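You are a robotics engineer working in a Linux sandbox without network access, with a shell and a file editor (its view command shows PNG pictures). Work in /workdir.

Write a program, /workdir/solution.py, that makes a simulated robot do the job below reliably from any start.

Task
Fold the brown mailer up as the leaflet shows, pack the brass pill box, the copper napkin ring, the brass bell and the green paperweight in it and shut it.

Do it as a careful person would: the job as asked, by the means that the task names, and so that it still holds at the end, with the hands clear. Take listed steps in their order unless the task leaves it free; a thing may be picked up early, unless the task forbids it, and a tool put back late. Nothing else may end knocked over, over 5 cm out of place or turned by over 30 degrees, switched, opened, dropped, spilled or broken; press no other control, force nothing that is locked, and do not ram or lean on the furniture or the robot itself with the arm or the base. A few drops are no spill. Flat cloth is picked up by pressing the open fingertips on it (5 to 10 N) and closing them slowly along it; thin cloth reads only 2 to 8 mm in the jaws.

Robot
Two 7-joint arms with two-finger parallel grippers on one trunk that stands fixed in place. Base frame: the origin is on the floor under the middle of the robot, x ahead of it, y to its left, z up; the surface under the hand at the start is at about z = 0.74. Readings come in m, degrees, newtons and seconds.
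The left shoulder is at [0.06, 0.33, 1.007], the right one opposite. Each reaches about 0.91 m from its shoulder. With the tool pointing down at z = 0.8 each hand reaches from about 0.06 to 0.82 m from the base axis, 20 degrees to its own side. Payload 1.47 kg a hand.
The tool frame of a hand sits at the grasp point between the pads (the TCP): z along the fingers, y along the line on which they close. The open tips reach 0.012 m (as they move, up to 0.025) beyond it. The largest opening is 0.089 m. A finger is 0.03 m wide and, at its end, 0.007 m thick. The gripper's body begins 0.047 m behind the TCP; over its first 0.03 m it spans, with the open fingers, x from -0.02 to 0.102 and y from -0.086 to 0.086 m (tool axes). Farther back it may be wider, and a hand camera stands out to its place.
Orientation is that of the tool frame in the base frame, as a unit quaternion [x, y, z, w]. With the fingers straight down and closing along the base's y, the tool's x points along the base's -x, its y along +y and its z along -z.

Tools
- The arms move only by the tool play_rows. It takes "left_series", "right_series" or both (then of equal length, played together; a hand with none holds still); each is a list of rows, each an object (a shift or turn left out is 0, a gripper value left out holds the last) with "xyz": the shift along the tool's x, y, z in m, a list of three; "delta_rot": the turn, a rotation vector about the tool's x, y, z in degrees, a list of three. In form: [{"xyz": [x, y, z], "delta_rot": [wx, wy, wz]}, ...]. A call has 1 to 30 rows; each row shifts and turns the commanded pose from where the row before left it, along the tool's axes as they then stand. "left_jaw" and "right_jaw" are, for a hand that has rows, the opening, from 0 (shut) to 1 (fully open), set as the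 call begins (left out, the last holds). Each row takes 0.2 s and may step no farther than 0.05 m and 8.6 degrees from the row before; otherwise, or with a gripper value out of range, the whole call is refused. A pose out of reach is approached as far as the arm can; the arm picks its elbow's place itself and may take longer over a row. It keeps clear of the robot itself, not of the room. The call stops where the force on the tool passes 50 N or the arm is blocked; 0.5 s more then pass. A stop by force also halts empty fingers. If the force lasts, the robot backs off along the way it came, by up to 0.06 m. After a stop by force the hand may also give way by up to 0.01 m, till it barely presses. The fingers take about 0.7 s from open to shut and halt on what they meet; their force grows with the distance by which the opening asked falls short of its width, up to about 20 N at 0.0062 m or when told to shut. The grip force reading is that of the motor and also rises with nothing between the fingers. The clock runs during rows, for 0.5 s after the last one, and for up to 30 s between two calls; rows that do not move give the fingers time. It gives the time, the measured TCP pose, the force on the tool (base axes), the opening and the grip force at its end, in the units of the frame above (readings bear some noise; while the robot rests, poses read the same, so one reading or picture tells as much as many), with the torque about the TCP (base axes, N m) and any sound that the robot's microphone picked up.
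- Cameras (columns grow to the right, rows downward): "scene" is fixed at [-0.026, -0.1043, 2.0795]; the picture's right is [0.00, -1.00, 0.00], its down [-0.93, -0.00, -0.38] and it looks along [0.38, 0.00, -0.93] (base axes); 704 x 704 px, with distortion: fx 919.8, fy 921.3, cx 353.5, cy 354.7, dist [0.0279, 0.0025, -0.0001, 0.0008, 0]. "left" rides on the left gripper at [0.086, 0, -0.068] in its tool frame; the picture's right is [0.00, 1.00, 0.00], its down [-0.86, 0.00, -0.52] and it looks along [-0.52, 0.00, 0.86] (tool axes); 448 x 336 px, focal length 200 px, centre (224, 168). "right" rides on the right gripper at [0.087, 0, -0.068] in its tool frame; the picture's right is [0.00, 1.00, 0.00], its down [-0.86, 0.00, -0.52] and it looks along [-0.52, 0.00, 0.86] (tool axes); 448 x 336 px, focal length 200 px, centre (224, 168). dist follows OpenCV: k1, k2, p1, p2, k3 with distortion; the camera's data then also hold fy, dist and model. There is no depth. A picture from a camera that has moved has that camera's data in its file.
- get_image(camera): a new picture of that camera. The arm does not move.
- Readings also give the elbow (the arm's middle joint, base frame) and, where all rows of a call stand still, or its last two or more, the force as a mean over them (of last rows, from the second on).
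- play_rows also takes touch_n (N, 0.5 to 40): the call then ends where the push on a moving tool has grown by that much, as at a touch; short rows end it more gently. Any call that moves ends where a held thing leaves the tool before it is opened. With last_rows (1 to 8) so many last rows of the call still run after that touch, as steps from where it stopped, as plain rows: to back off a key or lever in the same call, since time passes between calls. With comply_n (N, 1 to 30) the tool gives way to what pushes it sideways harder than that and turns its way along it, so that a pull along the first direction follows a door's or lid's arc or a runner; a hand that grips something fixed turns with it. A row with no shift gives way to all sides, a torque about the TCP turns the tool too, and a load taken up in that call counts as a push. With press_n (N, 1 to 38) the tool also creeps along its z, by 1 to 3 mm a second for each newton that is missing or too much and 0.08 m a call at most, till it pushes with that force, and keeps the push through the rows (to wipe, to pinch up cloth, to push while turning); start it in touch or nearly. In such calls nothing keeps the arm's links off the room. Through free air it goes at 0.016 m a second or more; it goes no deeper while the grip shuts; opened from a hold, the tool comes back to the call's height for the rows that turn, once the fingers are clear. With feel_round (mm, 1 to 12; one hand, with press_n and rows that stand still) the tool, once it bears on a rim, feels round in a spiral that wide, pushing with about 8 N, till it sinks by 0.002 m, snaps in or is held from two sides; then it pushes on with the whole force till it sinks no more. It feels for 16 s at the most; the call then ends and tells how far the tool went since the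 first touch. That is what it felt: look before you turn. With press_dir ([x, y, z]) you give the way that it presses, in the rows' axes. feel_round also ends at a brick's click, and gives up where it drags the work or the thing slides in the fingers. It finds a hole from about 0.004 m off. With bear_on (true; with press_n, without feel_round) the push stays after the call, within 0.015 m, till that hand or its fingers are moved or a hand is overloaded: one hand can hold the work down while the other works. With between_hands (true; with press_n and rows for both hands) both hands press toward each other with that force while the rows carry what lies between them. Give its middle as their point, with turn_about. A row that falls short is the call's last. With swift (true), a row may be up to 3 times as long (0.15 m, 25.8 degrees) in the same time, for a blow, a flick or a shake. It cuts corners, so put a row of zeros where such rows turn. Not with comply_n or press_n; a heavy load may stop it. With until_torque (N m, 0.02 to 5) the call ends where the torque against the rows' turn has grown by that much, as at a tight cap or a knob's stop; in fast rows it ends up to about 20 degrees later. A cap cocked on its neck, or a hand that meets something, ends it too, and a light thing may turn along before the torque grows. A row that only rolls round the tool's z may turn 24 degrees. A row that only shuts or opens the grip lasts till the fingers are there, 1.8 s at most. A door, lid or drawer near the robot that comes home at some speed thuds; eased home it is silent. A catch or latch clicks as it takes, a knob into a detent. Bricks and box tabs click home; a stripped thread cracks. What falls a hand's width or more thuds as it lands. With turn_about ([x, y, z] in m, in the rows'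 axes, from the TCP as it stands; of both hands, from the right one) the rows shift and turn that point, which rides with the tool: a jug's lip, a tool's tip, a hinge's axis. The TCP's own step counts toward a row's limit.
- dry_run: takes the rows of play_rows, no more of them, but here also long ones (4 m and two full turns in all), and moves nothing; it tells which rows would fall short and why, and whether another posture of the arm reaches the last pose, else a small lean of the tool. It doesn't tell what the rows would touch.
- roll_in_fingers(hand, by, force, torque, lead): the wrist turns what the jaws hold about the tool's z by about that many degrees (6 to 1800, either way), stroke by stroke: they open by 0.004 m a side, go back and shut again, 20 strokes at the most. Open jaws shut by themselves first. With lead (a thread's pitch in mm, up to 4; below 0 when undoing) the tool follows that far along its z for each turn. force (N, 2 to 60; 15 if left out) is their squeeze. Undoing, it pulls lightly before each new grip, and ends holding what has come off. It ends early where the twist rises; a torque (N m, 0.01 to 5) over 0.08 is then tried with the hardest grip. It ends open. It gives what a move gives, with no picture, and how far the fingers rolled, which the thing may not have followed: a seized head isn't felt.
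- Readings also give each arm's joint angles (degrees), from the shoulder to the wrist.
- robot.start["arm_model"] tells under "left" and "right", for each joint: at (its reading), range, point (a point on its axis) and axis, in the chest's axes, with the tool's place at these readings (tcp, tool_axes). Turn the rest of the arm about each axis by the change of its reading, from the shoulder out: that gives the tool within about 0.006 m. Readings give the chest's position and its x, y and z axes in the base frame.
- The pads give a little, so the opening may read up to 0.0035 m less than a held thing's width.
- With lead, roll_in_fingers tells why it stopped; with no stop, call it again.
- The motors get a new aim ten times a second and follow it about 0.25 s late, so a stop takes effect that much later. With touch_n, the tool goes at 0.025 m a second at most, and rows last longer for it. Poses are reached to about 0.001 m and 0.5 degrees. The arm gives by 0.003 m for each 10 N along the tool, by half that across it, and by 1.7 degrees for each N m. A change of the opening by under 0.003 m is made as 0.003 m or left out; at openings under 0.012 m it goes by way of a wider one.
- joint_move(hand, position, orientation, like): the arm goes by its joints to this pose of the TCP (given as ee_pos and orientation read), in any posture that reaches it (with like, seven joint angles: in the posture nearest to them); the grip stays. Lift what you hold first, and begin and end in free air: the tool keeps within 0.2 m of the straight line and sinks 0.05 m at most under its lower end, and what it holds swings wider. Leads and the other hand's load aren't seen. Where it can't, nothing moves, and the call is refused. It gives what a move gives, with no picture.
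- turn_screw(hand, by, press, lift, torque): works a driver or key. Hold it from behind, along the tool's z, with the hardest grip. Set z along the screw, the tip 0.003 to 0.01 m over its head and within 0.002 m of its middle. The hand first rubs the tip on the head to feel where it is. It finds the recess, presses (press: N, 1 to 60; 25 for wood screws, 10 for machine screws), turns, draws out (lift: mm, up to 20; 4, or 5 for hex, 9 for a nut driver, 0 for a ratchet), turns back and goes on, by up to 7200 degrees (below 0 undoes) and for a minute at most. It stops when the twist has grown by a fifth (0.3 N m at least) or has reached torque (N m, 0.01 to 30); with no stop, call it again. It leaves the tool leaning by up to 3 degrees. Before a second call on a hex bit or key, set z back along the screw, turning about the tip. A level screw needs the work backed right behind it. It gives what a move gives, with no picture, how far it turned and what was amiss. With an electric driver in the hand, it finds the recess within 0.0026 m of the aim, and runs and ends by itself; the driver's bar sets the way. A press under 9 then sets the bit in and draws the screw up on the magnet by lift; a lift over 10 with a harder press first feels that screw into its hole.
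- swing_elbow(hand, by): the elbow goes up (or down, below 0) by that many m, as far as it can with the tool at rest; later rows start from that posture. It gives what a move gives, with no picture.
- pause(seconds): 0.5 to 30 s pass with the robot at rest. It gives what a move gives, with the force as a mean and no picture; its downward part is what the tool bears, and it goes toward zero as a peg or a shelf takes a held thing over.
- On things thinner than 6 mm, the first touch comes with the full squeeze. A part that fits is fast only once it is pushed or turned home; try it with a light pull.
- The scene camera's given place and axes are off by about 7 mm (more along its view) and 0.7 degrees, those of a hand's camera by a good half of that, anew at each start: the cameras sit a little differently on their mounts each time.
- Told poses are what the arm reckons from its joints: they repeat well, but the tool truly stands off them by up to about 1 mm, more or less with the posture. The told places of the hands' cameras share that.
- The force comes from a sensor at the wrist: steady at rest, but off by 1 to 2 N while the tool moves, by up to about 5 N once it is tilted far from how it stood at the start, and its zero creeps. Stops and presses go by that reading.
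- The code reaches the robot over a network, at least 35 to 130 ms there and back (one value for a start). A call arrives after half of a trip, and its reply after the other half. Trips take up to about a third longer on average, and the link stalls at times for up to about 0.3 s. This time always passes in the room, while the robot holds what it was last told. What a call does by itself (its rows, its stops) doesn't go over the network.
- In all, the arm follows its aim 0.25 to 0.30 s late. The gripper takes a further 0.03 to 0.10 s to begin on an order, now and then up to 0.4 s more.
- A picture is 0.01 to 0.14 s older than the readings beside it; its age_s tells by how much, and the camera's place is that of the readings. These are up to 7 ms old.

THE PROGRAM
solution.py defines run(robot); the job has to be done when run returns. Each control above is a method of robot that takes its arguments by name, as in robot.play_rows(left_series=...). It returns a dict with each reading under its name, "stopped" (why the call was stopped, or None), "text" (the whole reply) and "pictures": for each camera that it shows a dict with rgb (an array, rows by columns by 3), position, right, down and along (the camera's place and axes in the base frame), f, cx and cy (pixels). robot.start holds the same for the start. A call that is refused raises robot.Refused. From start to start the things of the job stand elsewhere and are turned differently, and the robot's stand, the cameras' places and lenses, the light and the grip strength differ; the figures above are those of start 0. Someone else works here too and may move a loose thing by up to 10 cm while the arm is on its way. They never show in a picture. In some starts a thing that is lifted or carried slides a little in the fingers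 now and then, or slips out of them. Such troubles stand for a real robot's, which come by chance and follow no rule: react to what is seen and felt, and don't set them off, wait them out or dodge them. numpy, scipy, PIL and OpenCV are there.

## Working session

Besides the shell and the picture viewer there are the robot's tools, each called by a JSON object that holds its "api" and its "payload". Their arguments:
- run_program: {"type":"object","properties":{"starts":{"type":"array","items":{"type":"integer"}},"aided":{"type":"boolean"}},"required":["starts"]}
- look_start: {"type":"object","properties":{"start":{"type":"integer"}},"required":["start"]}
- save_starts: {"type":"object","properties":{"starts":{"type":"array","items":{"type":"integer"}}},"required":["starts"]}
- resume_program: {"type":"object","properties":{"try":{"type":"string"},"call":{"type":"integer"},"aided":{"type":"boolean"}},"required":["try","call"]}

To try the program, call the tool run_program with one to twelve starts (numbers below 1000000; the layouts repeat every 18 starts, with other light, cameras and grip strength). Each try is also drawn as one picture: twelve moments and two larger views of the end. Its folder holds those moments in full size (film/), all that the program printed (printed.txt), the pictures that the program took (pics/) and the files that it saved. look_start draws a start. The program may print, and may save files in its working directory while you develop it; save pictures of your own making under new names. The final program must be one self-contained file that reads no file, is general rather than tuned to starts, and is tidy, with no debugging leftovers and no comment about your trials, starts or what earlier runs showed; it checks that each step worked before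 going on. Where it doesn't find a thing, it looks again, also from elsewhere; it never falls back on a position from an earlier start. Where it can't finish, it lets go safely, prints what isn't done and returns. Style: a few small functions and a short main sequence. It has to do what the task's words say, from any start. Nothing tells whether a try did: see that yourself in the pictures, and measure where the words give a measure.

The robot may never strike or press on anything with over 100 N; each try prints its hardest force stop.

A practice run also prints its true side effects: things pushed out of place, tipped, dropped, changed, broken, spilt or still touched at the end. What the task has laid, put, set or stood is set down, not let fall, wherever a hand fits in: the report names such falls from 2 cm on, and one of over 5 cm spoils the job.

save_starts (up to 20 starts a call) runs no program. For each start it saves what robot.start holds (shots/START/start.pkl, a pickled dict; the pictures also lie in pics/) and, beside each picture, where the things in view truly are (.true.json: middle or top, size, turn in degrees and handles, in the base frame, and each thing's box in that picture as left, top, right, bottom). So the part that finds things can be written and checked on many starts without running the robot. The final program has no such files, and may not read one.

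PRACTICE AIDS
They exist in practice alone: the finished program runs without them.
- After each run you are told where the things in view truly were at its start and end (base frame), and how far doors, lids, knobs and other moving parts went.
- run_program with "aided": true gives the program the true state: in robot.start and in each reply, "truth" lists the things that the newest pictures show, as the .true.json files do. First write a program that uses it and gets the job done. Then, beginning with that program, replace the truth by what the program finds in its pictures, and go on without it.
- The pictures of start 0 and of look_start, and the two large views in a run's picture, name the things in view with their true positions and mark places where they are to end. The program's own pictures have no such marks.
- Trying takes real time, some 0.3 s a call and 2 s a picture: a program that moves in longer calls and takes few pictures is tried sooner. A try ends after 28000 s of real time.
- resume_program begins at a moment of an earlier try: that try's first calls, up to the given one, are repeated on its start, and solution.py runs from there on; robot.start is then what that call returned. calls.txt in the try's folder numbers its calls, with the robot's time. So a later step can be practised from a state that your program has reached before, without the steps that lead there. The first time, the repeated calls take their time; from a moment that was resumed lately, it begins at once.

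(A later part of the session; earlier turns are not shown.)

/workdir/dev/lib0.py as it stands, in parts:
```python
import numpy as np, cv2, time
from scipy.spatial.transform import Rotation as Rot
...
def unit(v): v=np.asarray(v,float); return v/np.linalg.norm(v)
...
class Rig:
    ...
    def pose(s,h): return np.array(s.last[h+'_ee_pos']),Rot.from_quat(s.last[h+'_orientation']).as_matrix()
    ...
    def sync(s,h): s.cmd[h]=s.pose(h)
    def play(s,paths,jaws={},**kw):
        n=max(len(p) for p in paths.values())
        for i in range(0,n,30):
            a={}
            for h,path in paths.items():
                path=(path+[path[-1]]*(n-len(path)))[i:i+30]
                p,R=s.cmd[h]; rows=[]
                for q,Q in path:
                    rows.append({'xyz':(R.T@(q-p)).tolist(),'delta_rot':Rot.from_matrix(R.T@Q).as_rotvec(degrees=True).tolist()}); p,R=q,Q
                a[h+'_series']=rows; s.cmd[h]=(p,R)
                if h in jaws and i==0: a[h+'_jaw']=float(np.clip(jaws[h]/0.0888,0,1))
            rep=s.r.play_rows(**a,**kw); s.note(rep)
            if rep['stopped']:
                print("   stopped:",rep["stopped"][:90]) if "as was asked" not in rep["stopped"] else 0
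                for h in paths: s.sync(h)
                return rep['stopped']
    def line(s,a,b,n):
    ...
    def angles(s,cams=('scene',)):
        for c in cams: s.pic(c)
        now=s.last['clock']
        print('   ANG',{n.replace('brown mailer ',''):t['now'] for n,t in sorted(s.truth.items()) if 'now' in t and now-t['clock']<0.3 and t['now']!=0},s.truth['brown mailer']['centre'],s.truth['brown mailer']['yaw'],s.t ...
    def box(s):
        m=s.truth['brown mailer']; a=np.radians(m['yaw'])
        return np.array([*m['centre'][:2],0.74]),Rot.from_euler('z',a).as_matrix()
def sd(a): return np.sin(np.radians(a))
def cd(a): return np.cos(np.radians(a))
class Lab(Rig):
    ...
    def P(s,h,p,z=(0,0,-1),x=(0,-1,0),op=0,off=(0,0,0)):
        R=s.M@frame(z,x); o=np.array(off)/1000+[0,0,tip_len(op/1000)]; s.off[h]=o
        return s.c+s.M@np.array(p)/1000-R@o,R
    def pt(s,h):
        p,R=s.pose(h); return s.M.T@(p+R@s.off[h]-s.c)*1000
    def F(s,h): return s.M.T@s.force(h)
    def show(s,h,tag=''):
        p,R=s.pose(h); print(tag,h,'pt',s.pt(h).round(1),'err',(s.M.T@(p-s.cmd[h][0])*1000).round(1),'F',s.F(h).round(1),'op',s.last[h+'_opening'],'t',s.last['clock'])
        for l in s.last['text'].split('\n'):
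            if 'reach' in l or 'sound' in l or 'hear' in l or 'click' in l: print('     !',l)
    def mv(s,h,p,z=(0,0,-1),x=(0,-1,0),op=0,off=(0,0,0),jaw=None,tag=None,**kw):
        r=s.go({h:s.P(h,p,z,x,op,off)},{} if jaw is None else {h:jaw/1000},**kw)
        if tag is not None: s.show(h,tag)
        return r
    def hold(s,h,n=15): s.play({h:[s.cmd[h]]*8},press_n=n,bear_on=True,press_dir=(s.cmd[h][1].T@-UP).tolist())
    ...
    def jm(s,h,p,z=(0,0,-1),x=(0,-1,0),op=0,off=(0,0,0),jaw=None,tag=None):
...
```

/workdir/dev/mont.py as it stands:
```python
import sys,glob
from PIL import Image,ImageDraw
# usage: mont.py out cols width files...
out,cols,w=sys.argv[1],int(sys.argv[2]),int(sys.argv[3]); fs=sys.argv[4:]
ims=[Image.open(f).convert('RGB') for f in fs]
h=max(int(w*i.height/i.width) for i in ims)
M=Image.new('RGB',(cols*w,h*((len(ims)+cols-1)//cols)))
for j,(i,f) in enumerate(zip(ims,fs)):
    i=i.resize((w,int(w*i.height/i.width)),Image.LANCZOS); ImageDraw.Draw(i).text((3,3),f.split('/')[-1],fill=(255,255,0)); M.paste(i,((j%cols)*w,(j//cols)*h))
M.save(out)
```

```bash
cd /workdir; head -18 $(ls -d runs/*|tail -1)/printed.txt
```

```text
jm left [ 56.  29. -18. 102.  11.  50.  44.] [56.6, 29.3, -18.6, 102.2, 11.7, 50.6, 43.6] 
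 left pt [ 0.1 25.7  4.1] err [0. 0. 0.] F [-0.2 -0.2  1. ] op 0.0887 t 9.9
dragged left pt [ 1.1 25.5  3.8] err [ 1.1  0.5 -0.1] F [0.2 2.1 7.2] op 0.0893 t 14.0
 left pt [-1.5 23.4 47.5] err [-1.5 -1.6 -2.5] F [0.2 0.1 0.2] op 0.0 t 15.0
   ANG {} [0.405, -0.023, 0.742] -85.0 0
 left pt [-41.5  23.3   6. ] err [0. 0. 0.] F [ 0.1 -0.5  1.5] op 0.0 t 18.2
 left pt [-40.7  24.5   4.2] err [ 0.6  1.2 -2. ] F [-7.1 -9.2 31.3] op 0.0 t 20.4
jm right [ 58. -27. -21. 171.  42.  24.  86.] [55.6, -26.8, -17.9, 170.4, 44.1, 24.4, 84.5] 
 right pt [  49.6 -135.8   80.6] err [-0.4 -0.8  0.6] F [ 0.3  0.1 -0.1] op 0.0 t 27.6
 right pt [  50.3 -134.6   34.6] err [0.4 1.4 5.7] F [ 0.  -0.6  0.6] op 0.0 t 29.9
     ! right hand out of reach, approached as far as the arm can: row 5 (row 5: the arm would meet the robot's body; short by 0.006 m and 4.0 degrees)
 right pt [  50.2 -135.1   32.2] err [ 0.4 -9.1 48.3] F [-0.1 -0.4  0.4] op 0.0 t 30.6
     ! right hand out of reach, approached as far as the arm can: row 1 (row 1: the arm would meet the robot's body; short by 0.02 m and 0.0 degrees)
 right pt [  50.1 -114.3   31.5] err [ 0.3 -8.4 47.5] F [-0.4 -0.8  0.5] op 0.0 t 31.5
clock: 31.5
left_ee_pos: [0.4252, 0.0318, 0.765]
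left_orientation: [0.963, 0.038, 0.011, 0.265]
left_ft_force: [-9.6, 6.0, 31.5]
```

```bash
cd /workdir; cat > dev/e8.py <<'E'
def run(robot):
    g=Lab(robot)
    g.jm('right',(200,150,80),x=(0,1,0),jaw=0)
    for name,z in(('vert',(0,0,-1)),('y20',(0,sd(20),-cd(20))),('y45',(0,sd(40),-cd(40))),('x30',(-sd(30),0,-cd(30)))):
        A=dict(z=z,x=(0,1,0))
        g.mv('right',(180,150,30),**A)
        g.mv('right',(180,150,-5),**A,touch_n=2,tag=name)
        w=g.pt('right')[2]
        g.mv('right',(180,150,w-4),**A,tag='')
        g.mv('right',(200,150,w-4),**A,step=.004,tag='')
        g.mv('right',(220,150,w-4),**A,step=.004,tag='')
        g.mv('right',(190,150,w-4),**A,step=.004,tag='')
        g.mv('right',(190,150,30),**A)
    L=dict(z=unit((sd(30),0,-cd(30))),x=(0,1,0))
    g.jm('left',(-10,-45,80),**L,jaw=0)
    g.mv('left',(-10,-45,-5),**L,touch_n=3,tag='')
    g.hold('left',30); g.show('left')
    t=3.5
    A=dict(z=unit((-sd(t),0,-cd(t))),x=(0,1,0),op=88.8,off=(0,44.4,0))
    v=-83
    g.mv('right',(152,v,40),**A,jaw=88.8,tag='')
    g.mv('right',(152,v,-5),**A,touch_n=2,tag='table')
    w=g.pt('right')[2]-1
    g.mv('right',(152,v,w),**A,tag='')
    g.mv('right',(130,v,w),**A,step=0.002,touch_n=5,tag='edge')
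    r=g.pt('right')[0]-90-5
    for a0,a1 in((0,0),(0,10),(10,20),(20,30),(30,40),(40,50),(50,60)):
        g.play({'right':[g.P('right',(90+r*cd(a),v,w+1+r*sd(a)),**A) for a in np.linspace(a0,a1,4)[1:]]}); g.show('right',a1)
        g.angles(('right',))
    g.mv('right',(150,v,70),**A,tag='back')
    g.angles(('right',))
    robot.pause(seconds=10)
    g.angles(('right',))
E
cat dev/lib0.py dev/kin.py dev/e8.py > solution.py
```

```text
(no output)
```

{"api": "run_program", "payload": {"starts": [7], "aided": true}}

```text
start 7: the program ran to its end; ended at 87 s after 56 calls; force stops 0; side effects: order box is still touched; order box front is still touched; picture: runs/010_start7/film.png
truly, at the start (base frame, m): brown mailer middle [0.412, 0.024, 0.741], turned -91.0 degrees; brass pill box middle [0.402, 0.344, 0.751], turned -30.0 degrees; brown mailer inside top [0.416, 0.024, 0.743], turned -91.0 degrees; copper napkin ring middle [0.633, 0.324, 0.753], turned 86.0 degrees; brass bell middle [0.414, -0.265, 0.756], turned -72.0 degrees; green paperweight middle [0.666, -0.212, 0.749], turned 12.0 degrees; brown mailer right inner wall middle [0.408, -0.162, 0.741], turned to 0.0 degrees (shut 90.0, open 0.0); brown mailer right wall top middle [0.409, -0.131, 0.741], turned to 0.0 degrees (shut 90.0, open 0.0); brown mailer right outer wall middle [0.41, -0.098, 0.741], turned to -0.0 degrees (shut 90.0, open 0.0); brown mailer right back ear middle [0.496, -0.093, 0.741], turned to 0.0 degrees (shut 90.0, open 0.0); brown mailer right front ear middle [0.323, -0.09, 0.741], turned to -0.0 degrees (shut 90.0, open 0.0); brown mailer right lid wing middle [0.586, -0.082, 0.741], turned to 0.0 degrees (shut 90.0, open 0.0); brown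 mailer back wall middle [0.5, 0.023, 0.741], turned to -0.0 degrees (shut 90.0, open 0.0); brown mailer front wall middle [0.324, 0.026, 0.741], turned to 0.0 degrees (shut 90.0, open 0.0); brown mailer left inner wall middle [0.415, 0.211, 0.741], turned to 0.0 degrees (shut 90.0, open 0.0); brown mailer lid middle [0.586, 0.021, 0.741], turned to -0.0 degrees (shut 90.0, open 0.0)
truly, at the end (base frame, m): brown mailer middle [0.413, 0.023, 0.741], turned -91.0 degrees; brass pill box middle [0.402, 0.344, 0.751], turned -30.0 degrees; brown mailer inside top [0.417, 0.023, 0.743], turned -91.0 degrees; copper napkin ring middle [0.633, 0.324, 0.753], turned 86.0 degrees; brass bell middle [0.414, -0.265, 0.756], turned -72.0 degrees; green paperweight middle [0.666, -0.212, 0.749], turned 12.0 degrees; brown mailer front wall middle [0.325, 0.025, 0.742], turned to 0.0 degrees (shut 90.0, open 0.0); brown mailer right front ear middle [0.324, -0.091, 0.742], turned to 0.0 degrees (shut 90.0, open 0.0); brown mailer left front ear middle [0.328, 0.141, 0.742], turned to 0.0 degrees (shut 90.0, open 0.0); brown mailer left outer wall middle [0.415, 0.146, 0.742], turned to 0.0 degrees (shut 90.0, open 0.0); brown mailer right outer wall middle [0.41, -0.099, 0.742], turned to 0.0 degrees (shut 90.0, open 0.0); brown mailer right wall top middle [0.41, -0.131, 0.742], turned to -0.0 degrees (shut 90.0, open 0.0); brown mailer back wall middle [0.501, 0.022, 0.742], turned to -0.0 degrees (shut 90.0, open 0.0); brown mailer right inner wall middle [0.409, -0.163, 0.742], turned to -0.0 degrees (shut 90.0, open 0.0); brown mailer left wall top middle [0.416, 0.178, 0.742], turned to -0.0 degrees (shut 90.0, open 0.0); brown mailer left back ear middle [0.502, 0.138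, 0.742], turned to 0.0 degrees (shut 90.0, open 0.0)
truly, parts that move: brown mailer right inner wall turns from 90 (shut) to 0 (open) degrees: 0 at the start, 0 to 0 on the way, -0 at the end; brown mailer right wall top turns from 90 (shut) to 0 (open) degrees: 0 at the start, 0 to 0 on the way, -0 at the end; brown mailer right outer wall turns from 90 (shut) to 0 (open) degrees: -0 at the start, -0 to -0 on the way, 0 at the end; brown mailer right back ear turns from 90 (shut) to 0 (open) degrees: 0 at the start, 0 to 0 on the way, 0 at the end; brown mailer right front ear turns from 90 (shut) to 0 (open) degrees: -0 at the start, -0 to -0 on the way, 0 at the end; brown mailer right lid wing turns from 90 (shut) to 0 (open) degrees: 0 at the start, 0 to 0 on the way, 0 at the end; brown mailer back wall turns from 90 (shut) to 0 (open) degrees: -0 at the start, -0 to -0 on the way, -0 at the end; brown mailer front wall turns from 90 (shut) to 0 (open) degrees: 0 at the start, 0 to 0 on the way, 0 at the end
op 0.0 t 25.9
y45 right pt [180.5 149.9  10. ] err [0. 0. 0.] F [ 0.8 -0.8  1.4] op 0.0 t 29.8
 right pt [180.3 150.3  10. ] err [0.3 0.3 4. ] F [ 3.1 -3.6  9. ] op 0.0 t 30.6
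 right pt [195.4 151.8  10. ] err [-4.4  1.7  3.9] F [-2.6 -0.4  6.5] op 0.0 t 32.4
 right pt [215.  151.3   9.8] err [-4.8  1.1  3.7] F [-3.5  0.2  6.5] op 0.0 t 34.2
 right pt [193.  151.7  10.1] err [2.9 1.7 4. ] F [ 4.6 -1.9  9.1] op 0.0 t 36.4
x30 right pt [179.8 150.2   0.7] err [0. 0. 0.] F [-0.1  0.1 -0.3] op 0.0 t 41.3
 right pt [179.6 150.1   0.5] err [-0.4  0.2  3.8] F [ 0.7 -2.3  8.3] op 0.0 t 42.1
 right pt [196.  150.5   0.7] err [-3.8  0.6  3.9] F [-4.5 -0.3  6.9] op 0.0 t 43.9
 right pt [215.8 150.5   0.8] err [-4.   0.6  4. ] F [-4.7 -0.8  7.5] op 0.0 t 45.7
 right pt [193.1 152.1   0.5] err [3.1 2.1 3.8] F [ 5.2 -1.3  9.4] op 0.0 t 47.9
jm left [ 59.  -4. -22. 149.  57.  27. -14.] [59.9, -3.5, -23.2, 148.8, 56.3, 27.5, -13.8] 
 left pt [ -9.5 -44.9   5.3] err [0. 0. 0.] F [-0.3 -0.2  1.1] op 0.0 t 58.0
 left pt [ -9.  -44.9   3.3] err [ 0.2  0.  -2.2] F [-5.8 -9.7 30.5] op 0.0 t 60.2
 right pt [152.9 -84.1  39.5] err [ 0.9 -1.1 -0.5] F [-0.1  0.3  0.7] op 0.0888 t 62.4
table right pt [152.7 -83.3   2.4] err [0. 0. 0.] F [-0.1  0.4  0.7] op 0.0888 t 64.8
 right pt [152.6 -83.5   2.2] err [ 0.6 -0.6  0.8] F [0.2 0.  2.8] op 0.0888 t 65.6
edge right pt [152.3 -83.3   2.2] err [0. 0. 0.] F [ 0.2 -0.7  1.7] op 0.0888 t 66.7
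0 right pt [148.4 -83.    2.2] err [ 1.   0.1 -0.5] F [ 3.8 -1.3  7.7] op 0.0888 t 67.9
   ANG {} [0.412, 0.024, 0.741] -91.0 0
10 right pt [146.9 -83.1  11.4] err [ 0.5 -0.  -0.7] F [0.2 0.1 0.2] op 0.0888 t 69.1
   ANG {} [0.412, 0.024, 0.741] -91.0 0
20 right pt [144.  -83.2  21.1] err [ 0.2 -0.3 -0.7] F [-0.2 -0.6  0.4] op 0.0888 t 70.4
   ANG {} [0.412, 0.024, 0.741] -91.0 0
30 right pt [139.7 -83.6  30.1] err [ 0.1 -0.5 -0.8] F [-0.5 -0.1  0.4] op 0.0888 t 71.6
   ANG {} [0.412, 0.024, 0.741] -91.0 0
40 right pt [133.8 -83.9  38.1] err [-0.  -0.8 -1. ] F [-1.1  0.3  0.3] op 0.0888 t 72.8
   ANG {} [0.412, 0.024, 0.741] -91.0 0
50 right pt [126.6 -83.3  45.7] err [-0.2 -0.3 -0.5] F [0.1 0.4 0.4] op 0.0888 t 74.0
   ANG {} [0.412, 0.024, 0.741] -91.0 0
60 right pt [118.8 -83.8  51.5] err [ 0.2 -0.7 -0.5] F [ 0.1  0.1 -0.1] op 0.0888 t 75.3
   ANG {} [0.412, 0.024, 0.741] -91.0 0
back right pt [150.3 -83.   69.3] err [ 0.3 -0.  -0.4] F [-0.9  0.8  0.6] op 0.0888 t 76.3
   ANG {} [0.412, 0.024, 0.741] -91.0 0
   ANG {} [0.413, 0.023, 0.741] -91.0 0
```

```bash
cd /workdir; head -16 $(ls -d runs/*|tail -1)/printed.txt
```

```text
jm right [ 35.  19. -19. 115.   8.  47.  12.] [35.8, 19.4, -20.2, 114.8, 9.0, 47.2, 11.5] 
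vert right pt [180.  150.2  -0.4] err [0. 0. 0.] F [ 0.3 -0.1  0.2] op 0.0 t 8.7
 right pt [179.9 150.4  -0.4] err [-0.1  0.4  4. ] F [ 1.4 -3.2  7.7] op 0.0 t 9.5
 right pt [196.1 150.8  -0.4] err [-3.7  0.7  4. ] F [-3.9 -0.7  6.8] op 0.0 t 11.3
 right pt [216.2 151.   -0.1] err [-3.6  1.   4.3] F [-4.1 -0.4  6.6] op 0.0 t 13.1
 right pt [194.1 151.6  -0.2] err [4.1 1.6 4.2] F [ 5.3 -0.5  9.9] op 0.0 t 15.3
y20 right pt [179.5 149.5   4.8] err [0. 0. 0.] F [0.3 0.2 0.6] op 0.0 t 19.4
 right pt [179.8 150.7   4.7] err [-0.2  0.5  3.8] F [-0.1 -2.7  8.1] op 0.0 t 20.2
 right pt [196.7 151.5   4.6] err [-3.1  1.3  3.7] F [-3.  -0.3  5.8] op 0.0 t 21.9
 right pt [216.5 151.3   4.5] err [-3.3  1.2  3.6] F [-2.6 -0.2  6.7] op 0.0 t 23.7
 right pt [193.7 152.3   4.7] err [3.6 2.2 3.8] F [ 5.4 -1.2  9.4] op 0.0 t 25.9
y45 right pt [180.5 149.9  10. ] err [0. 0. 0.] F [ 0.8 -0.8  1.4] op 0.0 t 29.8
 right pt [180.3 150.3  10. ] err [0.3 0.3 4. ] F [ 3.1 -3.6  9. ] op 0.0 t 30.6
 right pt [195.4 151.8  10. ] err [-4.4  1.7  3.9] F [-2.6 -0.4  6.5] op 0.0 t 32.4
 right pt [215.  151.3   9.8] err [-4.8  1.1  3.7] F [-3.5  0.2  6.5] op 0.0 t 34.2
 right pt [193.  151.7  10.1] err [2.9 1.7 4. ] F [ 4.6 -1.9  9.1] op 0.0 t 36.4
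```

```bash
cd /workdir; d=$(ls -d runs/*|tail -1); python3 dev/mont.py /tmp/a.png 2 800 $(ls $d/pics/*right.png | sed -n 2p) $d/film/09*
```

```text
(no output)
```

View /tmp/a.png

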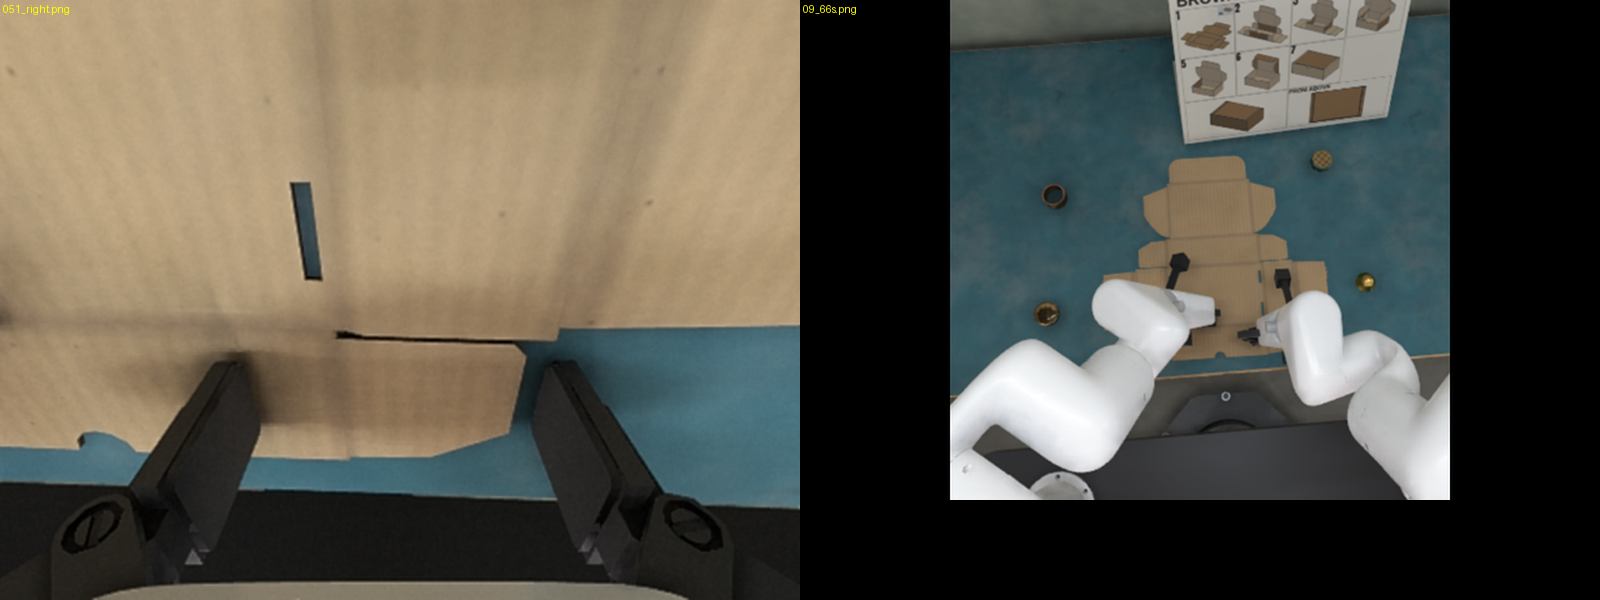

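```bash
cd /workdir; python3 - <<'E'
s=open('dev/lib0.py').read()
s=s.replace("""                a[h+'_series']=rows; s.cmd[h]=(p,R)""","""                a[h+'_series']=rows; sent[h]=[s.cmd[h]]+path; s.cmd[h]=(p,R)""")
s=s.replace("            a={}\n","            a={}; sent={}\n")
s=s.replace("""                for h in paths: s.sync(h)
""","""                m=re.search(r'row (\\d+)',rep['stopped'])
                for h in paths:
                    if m and "row's line" in rep['stopped']:
                        k=int(m.group(1)); A,B=sent[h][k-1:k+1]; d=B[0]-A[0]
                        t=(s.pose(h)[0]-A[0])@d/max(d@d,1e-12)
                        s.cmd[h]=(A[0]+t*d,A[1]@Rot.from_rotvec(np.clip(t,0,1)*Rot.from_matrix(A[1].T@B[1]).as_rotvec()).as_matrix())
                    else: s.sync(h)
""")
s=s.replace("import numpy as np, cv2, time","import numpy as np, cv2, time, re")
s=s.replace("'F',s.F(h).round(1),","'rot',(s.M.T@Rot.from_matrix(R@s.cmd[h][1].T).as_rotvec(degrees=True)).round(1),'F',s.F(h).round(1),")
s=s.replace("t['now']!=0","abs(t['now'])>0.25")
open('dev/lib0.py','w').write(s)
E
cat > dev/e8.py <<'E'
def run(robot):
    g=Lab(robot)
    g.jm('right',(200,150,80),x=(0,1,0))
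    for t in (0,3,6,10,15,20,30,45):
        A=dict(z=unit((-sd(t),0,-cd(t))),x=(0,1,0),op=88.8,off=(0,44.4,0))
        g.mv('right',(250,130,15),**A)
        g.mv('right',(250,130,-5),**A,touch_n=2,tag=t)
        g.mv('right',(250,130,15),**A)
    L=dict(z=unit((sd(30),0,-cd(30))),x=(0,1,0))
    g.jm('left',(-10,-35,80),**L,jaw=0)
    g.mv('left',(-10,-35,-5),**L,touch_n=3,tag='')
    g.mv('left',(-10,-35,-5),**L,tag='')
    t=3.5
    A=dict(z=unit((-sd(t),0,-cd(t))),x=(0,1,0),op=88.8,off=(0,44.4,0))
    v=-83
    g.mv('right',(152,v,40),**A,jaw=88.8,tag='')
    g.mv('right',(152,v,-5),**A,touch_n=2,tag='table')
    w=g.pt('right')[2]-0.7
    g.mv('right',(148,v,w),**A,tag='')
    g.mv('right',(135,v,w),**A,step=0.003,tag='edge')
    r=g.pt('right')[0]-90-6
    for a0,a1 in((0,0),(0,10),(10,20),(20,30),(30,40),(40,50),(50,60)):
        g.play({'right':[g.P('right',(90+r*cd(a),v,w+1+r*sd(a)),**A) for a in np.linspace(a0,a1,4)[1:]]}); g.show('right',a1)
        g.angles(('right',))
    g.mv('right',(150,v,70),**A,tag='back')
    g.angles(('right',))
    robot.pause(seconds=10)
    g.angles(('right',))
E
cat dev/lib0.py dev/kin.py dev/e8.py > solution.py
```

```text
(no output)
```

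{"api": "run_program", "payload": {"starts": [7], "aided": true}}

```text
start 7: the program ran to its end; ended at 67 s after 51 calls; force stops 0; side effects: order box is still touched; picture: runs/011_start7/film.png
truly, at the start (base frame, m): brown mailer middle [0.412, 0.024, 0.741], turned -91.0 degrees; brass pill box middle [0.402, 0.344, 0.751], turned -30.0 degrees; brown mailer inside top [0.416, 0.024, 0.743], turned -91.0 degrees; copper napkin ring middle [0.633, 0.324, 0.753], turned 86.0 degrees; brass bell middle [0.414, -0.265, 0.756], turned -72.0 degrees; green paperweight middle [0.666, -0.212, 0.749], turned 12.0 degrees; brown mailer right inner wall middle [0.408, -0.162, 0.741], turned to 0.0 degrees (shut 90.0, open 0.0); brown mailer right wall top middle [0.409, -0.131, 0.741], turned to 0.0 degrees (shut 90.0, open 0.0); brown mailer right outer wall middle [0.41, -0.098, 0.741], turned to -0.0 degrees (shut 90.0, open 0.0); brown mailer right back ear middle [0.496, -0.093, 0.741], turned to 0.0 degrees (shut 90.0, open 0.0); brown mailer right front ear middle [0.323, -0.09, 0.741], turned to -0.0 degrees (shut 90.0, open 0.0); brown mailer right lid wing middle [0.586, -0.082, 0.741], turned to 0.0 degrees (shut 90.0, open 0.0); brown mailer back wall middle [0.5, 0.023, 0.741], turned to -0.0 degrees (shut 90.0, open 0.0); brown mailer front wall middle [0.324, 0.026, 0.741], turned to 0.0 degrees (shut 90.0, open 0.0); brown mailer left inner wall middle [0.415, 0.211, 0.741], turned to 0.0 degrees (shut 90.0, open 0.0); brown mailer lid middle [0.586, 0.021, 0.741], turned to -0.0 degrees (shut 90.0, open 0.0)
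truly, at the end (base frame, m): brown mailer middle [0.416, 0.032, 0.741], turned -93.0 degrees; brass pill box middle [0.402, 0.344, 0.751], turned -30.0 degrees; brown mailer inside top [0.42, 0.031, 0.743], turned -93.0 degrees; copper napkin ring middle [0.633, 0.324, 0.753], turned 86.0 degrees; brass bell middle [0.414, -0.265, 0.756], turned -72.0 degrees; green paperweight middle [0.666, -0.212, 0.749], turned 12.0 degrees; brown mailer front wall middle [0.328, 0.036, 0.742], turned to 0.0 degrees (shut 90.0, open 0.0); brown mailer right front ear middle [0.324, -0.08, 0.742], turned to 1.6 degrees (shut 90.0, open 0.0); brown mailer left front ear middle [0.335, 0.152, 0.742], turned to 0.0 degrees (shut 90.0, open 0.0); brown mailer right outer wall middle [0.41, -0.091, 0.742], turned to 0.0 degrees (shut 90.0, open 0.0); brown mailer left outer wall middle [0.422, 0.154, 0.742], turned to 0.0 degrees (shut 90.0, open 0.0); brown mailer right wall top middle [0.408, -0.123, 0.742], turned to -0.0 degrees (shut 90.0, open 0.0); brown mailer back wall middle [0.504, 0.027, 0.741], turned to -0.0 degrees (shut 90.0, open 0.0); brown mailer right inner wall middle [0.407, -0.155, 0.742], turned to -0.0 degrees (shut 90.0, open 0.0); brown mailer left wall top middle [0.423, 0.186, 0.742], turned to -0.0 degrees (shut 90.0, open 0.0); brown mailer left back ear middle [0.508, 0.143, 0.742], turned to 0.0 degrees (shut 90.0, open 0.0)
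truly, parts that move: brown mailer right inner wall turns from 90 (shut) to 0 (open) degrees: 0 at the start, 0 to 0 on the way, -0 at the end; brown mailer right wall top turns from 90 (shut) to 0 (open) degrees: 0 at the start, 0 to 0 on the way, -0 at the end; brown mailer right outer wall turns from 90 (shut) to 0 (open) degrees: -0 at the start, -0 to -0 on the way, 0 at the end; brown mailer right back ear turns from 90 (shut) to 0 (open) degrees: 0 at the start, 0 to 0 on the way, 0 at the end; brown mailer right front ear turns from 90 (shut) to 0 (open) degrees: -0 at the start, -0 to 14.3 on the way, 1.6 at the end; brown mailer right lid wing turns from 90 (shut) to 0 (open) degrees: 0 at the start, 0 to 0 on the way, 0 at the end; brown mailer back wall turns from 90 (shut) to 0 (open) degrees: -0 at the start, -0 to -0 on the way, -0 at the end; brown mailer front wall turns from 90 (shut) to 0 (open) degrees: 0 at the start, 0 to 0 on the way, 0 at the end
 ] F [-0.6 -0.   1.4] op 0.0888 t 18.9
20 right pt [249.7 130.    1.3] err [-0.4  0.   0. ] rot [-0.  -0.2  0.1] F [-1.1  0.2  1.1] op 0.0888 t 22.1
30 right pt [249.8 129.7   2.4] err [-0.2 -0.3  0. ] rot [-0.1 -0.1  0.1] F [ 0.1 -0.7  0.8] op 0.0888 t 25.4
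45 right pt [250.5 130.4   4.5] err [0.5 0.4 0. ] rot [ 0.1  0.  -0. ] F [ 0.  -0.2  0.6] op 0.0888 t 28.7
jm left [ 58.  -2. -22. 147.  57.  29. -15.] [62.8, -2.1, -27.0, 147.2, 56.7, 28.2, -14.9] 
 left pt [-10.1 -35.3   5.3] err [-0.2 -0.3  0. ] rot [-0.  -0.1  0.2] F [-0.1 -0.1  0.4] op 0.0 t 38.6
 left pt [-10.1 -34.8   3.6] err [-0.3  0.1  8.4] rot [ 0.1 -0.6  0.2] F [-5.3 -6.7 21.9] op 0.0 t 39.4
 right pt [152.6 -84.3  39.1] err [ 0.6 -1.4 -0.9] rot [ 0.4 -0.1 -0. ] F [ 0.5 -0.1  0.1] op 0.0888 t 41.4
table right pt [152.3 -82.9   0.5] err [0.2 0.2 0. ] rot [ 0.2 -0.2 -0.2] F [-0.2 -0.   0. ] op 0.0888 t 43.9
 right pt [149.  -82.8  -0. ] err [ 0.9  0.2 -0. ] rot [ 0.2 -0.3 -0.2] F [1.3 0.1 3.1] op 0.0888 t 44.7
edge right pt [138.9 -83.6  -0.1] err [ 3.8 -0.4 -0.2] rot [-0.1 -0.4 -0.3] F [ 5.9 -0.3  4. ] op 0.0892 t 46.3
0 right pt [136.  -83.9  -0. ] err [ 3.1 -0.8 -1. ] rot [-0.1 -0.3 -0.1] F [ 5.6 -0.4  3.2] op 0.0892 t 47.5
   ANG {} [0.416, 0.03, 0.741] -92.0 0
10 right pt [134.4 -84.1   5.8] err [ 2.3 -0.9 -2.4] rot [-0.2  0.1 -0.1] F [ 2.7 -0.8 -0.3] op 0.0888 t 48.7
   ANG {'right front ear': 6.3} [0.416, 0.031, 0.741] -93.0 0
20 right pt [132.9 -83.9  13.6] err [ 2.7 -0.8 -1.8] rot [-0.2  0.1 -0.1] F [ 3.2 -1.4 -0.2] op 0.0888 t 49.9
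   ANG {'right front ear': 14.3} [0.416, 0.031, 0.741] -93.0 0
30 right pt [127.4 -82.7  21.5] err [ 0.3  0.3 -0.6] rot [0.1 0.2 0.1] F [0.1 0.  0.3] op 0.0888 t 51.1
   ANG {'right front ear': 1.5} [0.416, 0.032, 0.741] -93.0 0
40 right pt [123.3 -82.8  27.2] err [ 0.5  0.1 -0.9] rot [0.1 0.3 0.2] F [-0.   0.2  0.3] op 0.0888 t 52.4
   ANG {'right front ear': 1.5} [0.416, 0.032, 0.741] -93.0 0
50 right pt [117.8 -82.9  32.6] err [ 0.3 -0.  -0.8] rot [0.1 0.3 0.1] F [-0.   0.2  0. ] op 0.0888 t 53.6
   ANG {'right front ear': 1.5} [0.416, 0.032, 0.741] -93.0 0
60 right pt [111.4 -83.5  37.2] err [ 0.  -0.6 -0.5] rot [0.1 0.2 0.1] F [0.1 0.1 0.3] op 0.0888 t 54.8
   ANG {'right front ear': 1.5} [0.416, 0.032, 0.741] -93.0 0
back right pt [150.8 -83.   69.1] err [ 0.8 -0.  -0.6] rot [ 0.2  0.3 -0. ] F [-0.2 -0.1 -0.2] op 0.0888 t 55.9
   ANG {'right front ear': 1.5} [0.416, 0.032, 0.741] -93.0 0
   ANG {'right front ear': 1.6} [0.416, 0.032, 0.741] -93.0 0
```

```bash
cd /workdir; head -7 $(ls -d runs/*|tail -1)/printed.txt | cut -c1-100
cat > dev/e9.py <<'E'
def run(robot):
    g=Lab(robot)
    L=dict(z=unit((sd(30),0,-cd(30))),x=(0,1,0))
    g.jm('left',(-10,25,80),**L,jaw=0)
    t=3.5
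    A=dict(z=unit((-0.0,sd(t),-cd(t))),x=(1,0,0),op=88.8,off=(0,44.4,0))
    u=45
    g.jm('right',(u,-125,80),**A,jaw=88.8)
    g.mv('left',(-10,25,-5),**L,touch_n=3)
    g.mv('left',(-10,25,-7),**L,tag='')
    g.mv('right',(u,-122,10),**A)
    g.mv('right',(u,-122,-5),**A,touch_n=2,step=0.002,tag='table')
    w=g.pt('right')[2]-1
    r=46
    g.play({'right':[g.P('right',(u,-59-r*cd(a),w+r*sd(a)),**A) for a,r in ((0,56),(0,45),(15,44),(35,43),(55,43),(70,43))]}); g.show('right')
    g.angles(('right',))
    g.mv('right',(u,-122,70),**A,tag='back')
    g.angles(('right',))
    robot.pause(seconds=10)
    g.angles(('right',))
E
cat dev/lib0.py dev/kin.py dev/e9.py > solution.py
```

```text
jm right [ 35.  19. -19. 115.   8.  47.  12.] [35.4, 19.4, -19.7, 114.7, 8.7, 47.3, 11.8] 
0 right pt [250.3 129.9  -0.1] err [ 0.3 -0.2  0. ] rot [ 0.  -0.1  0.1] F [ 0.4 -0.2  1. ] op 0.088
3 right pt [250.3 130.6   0. ] err [0.3 0.6 0. ] rot [-0.3 -0.1  0.1] F [-0.2 -0.3  0.9] op 0.0888 t
6 right pt [249.2 129.4   0.4] err [-0.9 -0.7  0. ] rot [ 0.2 -0.4  0.1] F [-0.4 -0.1  1.6] op 0.088
10 right pt [250.6 130.1   0.5] err [0.5 0.1 0. ] rot [ 0.  -0.2  0.1] F [-0.3 -0.   0.8] op 0.0888 
15 right pt [249.9 130.1   1.1] err [-0.2 -0.   0. ] rot [ 0.2 -0.2  0. ] F [-0.6 -0.   1.4] op 0.08
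20 right pt [249.7 130.    1.3] err [-0.4  0.   0. ] rot [-0.  -0.2  0.1] F [-1.1  0.2  1.1] op 0.08
```

{"api": "run_program", "payload": {"starts": [7], "aided": true}}

```text
start 7: the program ran to its end; ended at 34 s after 14 calls; force stops 0; side effects: order box is still touched; picture: runs/012_start7/film.png
truly, at the start (base frame, m): brown mailer middle [0.412, 0.024, 0.741], turned -91.0 degrees; brass pill box middle [0.402, 0.344, 0.751], turned -30.0 degrees; brown mailer inside top [0.416, 0.024, 0.743], turned -91.0 degrees; copper napkin ring middle [0.633, 0.324, 0.753], turned 86.0 degrees; brass bell middle [0.414, -0.265, 0.756], turned -72.0 degrees; green paperweight middle [0.666, -0.212, 0.749], turned 12.0 degrees; brown mailer right inner wall middle [0.408, -0.162, 0.741], turned to 0.0 degrees (shut 90.0, open 0.0); brown mailer right wall top middle [0.409, -0.131, 0.741], turned to 0.0 degrees (shut 90.0, open 0.0); brown mailer right outer wall middle [0.41, -0.098, 0.741], turned to -0.0 degrees (shut 90.0, open 0.0); brown mailer right back ear middle [0.496, -0.093, 0.741], turned to 0.0 degrees (shut 90.0, open 0.0); brown mailer right front ear middle [0.323, -0.09, 0.741], turned to -0.0 degrees (shut 90.0, open 0.0); brown mailer right lid wing middle [0.586, -0.082, 0.741], turned to 0.0 degrees (shut 90.0, open 0.0); brown mailer back wall middle [0.5, 0.023, 0.741], turned to -0.0 degrees (shut 90.0, open 0.0); brown mailer front wall middle [0.324, 0.026, 0.741], turned to 0.0 degrees (shut 90.0, open 0.0); brown mailer left inner wall middle [0.415, 0.211, 0.741], turned to 0.0 degrees (shut 90.0, open 0.0); brown mailer lid middle [0.586, 0.021, 0.741], turned to -0.0 degrees (shut 90.0, open 0.0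)
truly, at the end (base frame, m): brown mailer middle [0.421, 0.025, 0.741], turned -89.0 degrees; brass pill box middle [0.402, 0.344, 0.751], turned -30.0 degrees; brown mailer inside top [0.425, 0.025, 0.743], turned -89.0 degrees; copper napkin ring middle [0.633, 0.324, 0.753], turned 86.0 degrees; brass bell middle [0.414, -0.265, 0.756], turned -72.0 degrees; green paperweight middle [0.666, -0.212, 0.749], turned 12.0 degrees; brown mailer back wall middle [0.509, 0.025, 0.741], turned to -0.0 degrees (shut 90.0, open 0.0); brown mailer front wall middle [0.333, 0.024, 0.742], turned to 1.0 degrees (shut 90.0, open 0.0); brown mailer left outer wall middle [0.42, 0.147, 0.742], turned to 0.0 degrees (shut 90.0, open 0.0); brown mailer right front ear middle [0.335, -0.092, 0.742], turned to 0.0 degrees (shut 90.0, open 0.0); brown mailer left back ear middle [0.506, 0.141, 0.742], turned to 0.0 degrees (shut 90.0, open 0.0); brown mailer left wall top middle [0.419, 0.179, 0.742], turned to 0.0 degrees (shut 90.0, open 0.0); brown mailer left front ear middle [0.333, 0.14, 0.742], turned to 0.0 degrees (shut 90.0, open 0.0); brown mailer right outer wall middle [0.422, -0.098, 0.742], turned to 0.0 degrees (shut 90.0, open 0.0); brown mailer right back ear middle [0.509, -0.091, 0.742], turned to 0.0 degrees (shut 90.0, open 0.0); brown mailer lid middle [0.595, 0.026, 0.741], turned to 0.0 degrees (shut 90.0, open 0.0)
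truly, parts that move: brown mailer right inner wall turns from 90 (shut) to 0 (open) degrees: 0 at the start, 0 to 0 on the way, 0 at the end; brown mailer right wall top turns from 90 (shut) to 0 (open) degrees: 0 at the start, 0 to 0 on the way, 0 at the end; brown mailer right outer wall turns from 90 (shut) to 0 (open) degrees: -0 at the start, -0 to -0 on the way, 0 at the end; brown mailer right back ear turns from 90 (shut) to 0 (open) degrees: 0 at the start, 0 to 0 on the way, 0 at the end; brown mailer right front ear turns from 90 (shut) to 0 (open) degrees: -0 at the start, -0 to -0 on the way, 0 at the end; brown mailer right lid wing turns from 90 (shut) to 0 (open) degrees: 0 at the start, 0 to 0 on the way, 0 at the end; brown mailer back wall turns from 90 (shut) to 0 (open) degrees: -0 at the start, -0 to -0 on the way, -0 at the end; brown mailer front wall turns from 90 (shut) to 0 (open) degrees: 0 at the start, 0 to 1 on the way, 1 at the end
jm left [ 50.   7. -20. 136.  56.  35. -17.] [50.3, 7.2, -20.6, 136.0, 56.0, 34.9, -17.2] 
jm right [ 70.   0. -20. 142.  -5.  36. 145.] [67.1, 0.2, -17.1, 141.7, -4.5, 36.1, 144.8] 
 left pt [-10.3  25.9   3.7] err [-0.4  0.8 10.6] rot [ 0.2 -0.5 -0. ] F [-4.8 -7.9 24.1] op 0.0 t 17.6
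table right pt [  44.4 -122.9    0.1] err [-0.4 -0.9  0. ] rot [-0.  -0.  -0.2] F [ 0.2 -0.1  0.6] op 0.0888 t 20.6
 right pt [ 45.1 -73.6  39. ] err [ 0.2  0.1 -0.5] rot [-0.1  0.  -0.2] F [-0.1  0.4  0.3] op 0.0888 t 22.4
   ANG {'front wall': 1.0} [0.421, 0.025, 0.741] -89.0 0
back right pt [  45.4 -122.4   69.5] err [ 0.6 -0.4 -0.3] rot [ 0.1  0.1 -0.2] F [0.5 0.3 0.3] op 0.0888 t 23.4
   ANG {'front wall': 1.0} [0.421, 0.025, 0.741] -89.0 0
   ANG {'front wall': 1.0} [0.421, 0.025, 0.741] -89.0 0
```

```bash
cd /workdir; cat >> dev/lib0.py <<'E'
    def bear(s,h,F,n=3):
        F=np.array(F,float)
        for k in range(n):
            want=F*min(1,(k+1)/2)
            e=s.M@((s.F(h)-want)*np.array([.6,.6,.4]))/1000
            p,R=s.cmd[h]; s.play({h:[(p+e,R)]})
        s.show(h,'bear')
E
cat > dev/e9.py <<'E'
def run(robot):
    g=Lab(robot)
    L=dict(z=unit((sd(30),0,-cd(30))),x=(0,1,0))
    g.jm('left',(-10,25,80),**L,jaw=0)
    t=3.5
    A=dict(z=unit((-0.0,sd(t),-cd(t))),x=(1,0,0),op=88.8,off=(0,44.4,0))
    u=40
    g.jm('right',(u,-125,80),**A,jaw=88.8)
    g.mv('left',(-10,25,-5),**L,touch_n=3)
    g.bear('left',(0,4,35),4)
    g.mv('right',(u,-122,10),**A)
    g.mv('right',(u,-122,-5),**A,touch_n=2,step=0.002,tag='table')
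    w=g.pt('right')[2]-1
    g.angles(('right',))
    g.play({'right':[g.P('right',(u,-59-r*cd(a),w+r*sd(a)),**A) for a,r in ((0,56),(0,44))]}); g.show('right')
    g.angles(('right',))
    g.play({'right':[g.P('right',(u,-59-r*cd(a),w+r*sd(a)),**A) for a,r in ((15,43),(35,43),(55,44),(70,45))]}); g.show('right')
    g.angles(('right',))
    g.mv('right',(u,-122,70),**A,tag='back')
    g.angles(('right',))
    robot.pause(seconds=10)
    g.angles(('right',))
E
cat dev/lib0.py dev/kin.py dev/e9.py > solution.py
```

```text
(no output)
```

{"api": "run_program", "payload": {"starts": [7], "aided": true}}

```text
start 7: the program ran to its end; ended at 37 s after 20 calls; force stops 0; side effects: order box is still touched; picture: runs/013_start7/film.png
truly, at the start (base frame, m): brown mailer middle [0.412, 0.024, 0.741], turned -91.0 degrees; brass pill box middle [0.402, 0.344, 0.751], turned -30.0 degrees; brown mailer inside top [0.416, 0.024, 0.743], turned -91.0 degrees; copper napkin ring middle [0.633, 0.324, 0.753], turned 86.0 degrees; brass bell middle [0.414, -0.265, 0.756], turned -72.0 degrees; green paperweight middle [0.666, -0.212, 0.749], turned 12.0 degrees; brown mailer right inner wall middle [0.408, -0.162, 0.741], turned to 0.0 degrees (shut 90.0, open 0.0); brown mailer right wall top middle [0.409, -0.131, 0.741], turned to 0.0 degrees (shut 90.0, open 0.0); brown mailer right outer wall middle [0.41, -0.098, 0.741], turned to -0.0 degrees (shut 90.0, open 0.0); brown mailer right back ear middle [0.496, -0.093, 0.741], turned to 0.0 degrees (shut 90.0, open 0.0); brown mailer right front ear middle [0.323, -0.09, 0.741], turned to -0.0 degrees (shut 90.0, open 0.0); brown mailer right lid wing middle [0.586, -0.082, 0.741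], turned to 0.0 degrees (shut 90.0, open 0.0); brown mailer back wall middle [0.5, 0.023, 0.741], turned to -0.0 degrees (shut 90.0, open 0.0); brown mailer front wall middle [0.324, 0.026, 0.741], turned to 0.0 degrees (shut 90.0, open 0.0); brown mailer left inner wall middle [0.415, 0.211, 0.741], turned to 0.0 degrees (shut 90.0, open 0.0); brown mailer lid middle [0.586, 0.021, 0.741], turned to -0.0 degrees (shut 90.0, open 0.0)
truly, at the end (base frame, m): brown mailer middle [0.423, 0.025, 0.741], turned -89.0 degrees; brass pill box middle [0.402, 0.344, 0.751], turned -30.0 degrees; brown mailer inside top [0.427, 0.025, 0.743], turned -89.0 degrees; copper napkin ring middle [0.633, 0.324, 0.753], turned 86.0 degrees; brass bell middle [0.414, -0.265, 0.756], turned -72.0 degrees; green paperweight middle [0.666, -0.212, 0.749], turned 12.0 degrees; brown mailer back wall middle [0.511, 0.027, 0.741], turned to -0.0 degrees (shut 90.0, open 0.0); brown mailer front wall middle [0.335, 0.024, 0.742], turned to 0.8 degrees (shut 90.0, open 0.0); brown mailer left outer wall middle [0.421, 0.148, 0.742], turned to 0.0 degrees (shut 90.0, open 0.0); brown mailer right front ear middle [0.338, -0.092, 0.742], turned to 0.0 degrees (shut 90.0, open 0.0); brown mailer left back ear middle [0.508, 0.143, 0.742], turned to 0.0 degrees (shut 90.0, open 0.0); brown mailer left wall top middle [0.42, 0.18, 0.742], turned to -0.0 degrees (shut 90.0, open 0.0); brown mailer left front ear middle [0.334, 0.14, 0.742], turned to 0.0 degrees (shut 90.0, open 0.0); brown mailer right outer wall middle [0.425, -0.097, 0.742], turned to 0.0 degrees (shut 90.0, open 0.0); brown mailer right back ear middle [0.512, -0.089, 0.742], turned to 0.0 degrees (shut 90.0, open 0.0);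 brown mailer lid middle [0.597, 0.028, 0.741], turned to 0.0 degrees (shut 90.0, open 0.0)
truly, parts that move: brown mailer right inner wall turns from 90 (shut) to 0 (open) degrees: 0 at the start, 0 to 0 on the way, 0 at the end; brown mailer right wall top turns from 90 (shut) to 0 (open) degrees: 0 at the start, 0 to 0 on the way, 0 at the end; brown mailer right outer wall turns from 90 (shut) to 0 (open) degrees: -0 at the start, -0 to -0 on the way, 0 at the end; brown mailer right back ear turns from 90 (shut) to 0 (open) degrees: 0 at the start, 0 to 0 on the way, 0 at the end; brown mailer right front ear turns from 90 (shut) to 0 (open) degrees: -0 at the start, -0 to -0 on the way, 0 at the end; brown mailer right lid wing turns from 90 (shut) to 0 (open) degrees: 0 at the start, 0 to 0 on the way, 0 at the end; brown mailer back wall turns from 90 (shut) to 0 (open) degrees: -0 at the start, -0 to -0 on the way, -0 at the end; brown mailer front wall turns from 90 (shut) to 0 (open) degrees: 0 at the start, 0 to 0.8 on the way, 0.8 at the end
jm left [ 50.   7. -20. 136.  56.  35. -17.] [48.9, 7.2, -19.3, 136.0, 55.9, 35.2, -17.4] 
jm right [ 70.   1. -20. 141.  -4.  36. 145.] [68.1, 0.8, -17.7, 140.8, -4.2, 36.2, 144.6] 
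bear left pt [-9.9 24.7  3.4] err [ 2.9  9.7 19.5] rot [ 1.  -1.5 -0.2] F [-0.6  1.4 34.7] op 0.0 t 20.0
table right pt [  39.9 -122.6    0.4] err [-0.2 -0.6  0. ] rot [0.1 0.  0.2] F [-0.1  0.2  0.3] op 0.0888 t 23.0
   ANG {} [0.412, 0.024, 0.741] -91.0 0
 right pt [  40.7 -105.5   -0.1] err [ 0.3 -2.4  0.1] rot [-0.5 -0.2  0.5] F [ 1.1 -5.1  4.2] op 0.0892 t 24.1
   ANG {} [0.422, 0.026, 0.741] -90.0 0
 right pt [ 39.7 -73.4  41.2] err [-0.4  1.  -0.3] rot [0.1 0.1 0.2] F [0.3 0.5 0.5] op 0.0888 t 25.5
   ANG {'front wall': 0.8} [0.423, 0.025, 0.741] -89.0 0
back right pt [  40.5 -121.3   69.6] err [ 0.4  0.7 -0.3] rot [0.1 0.  0.2] F [ 0.3 -0.2  0.4] op 0.0888 t 26.7
   ANG {'front wall': 0.8} [0.423, 0.025, 0.741] -89.0 0
   ANG {'front wall': 0.8} [0.423, 0.025, 0.741] -89.0 0
```

```bash
cd /workdir; cat > dev/e10.py <<'E'
def run(robot):
    g=Lab(robot)
    L=dict(z=unit((sd(30),0,-cd(30))),x=(0,1,0))
    g.jm('left',(-10,25,80),**L,jaw=0)
    t=3.5
    A=dict(z=unit((-0.0,sd(t),-cd(t))),x=(1,0,0),op=88.8,off=(0,44.4,0))
    u=30
    g.jm('right',(u,-125,80),**A,jaw=88.8)
    for L in (dict(z=unit((sd(30),0,-cd(30))),x=(0,1,0)),dict(z=unit((sd(15),-sd(15),-cd(20))),x=(0,1,0)),dict(z=unit((0,-sd(25),-cd(25))),x=(0,1,0))):
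        g.mv('left',(20,35,30),**L)
        g.mv('left',(20,35,-5),**L,touch_n=3)
        g.bear('left',(0,0,25),3)
        g.mv('right',(u,-120,10),**A)
        g.mv('right',(u,-120,-5),**A,touch_n=2,step=0.002,tag='table')
        w=g.pt('right')[2]-0.3
        for v in (-113,-110,-107,-107,-104,-101,-101,-95):
            g.mv('right',(u,v,w),**A); print(v,g.pt('right').round(1),g.F('right').round(1),'L',g.pt('left').round(1),g.F('left').round(1))
        g.mv('right',(u,-125,20),**A)
        g.mv('left',(20,35,30),**L)
        g.angles(('right',)); g.c,g.M=g.box()
E
cat dev/lib0.py dev/kin.py dev/e10.py > solution.py
```

```text
(no output)
```

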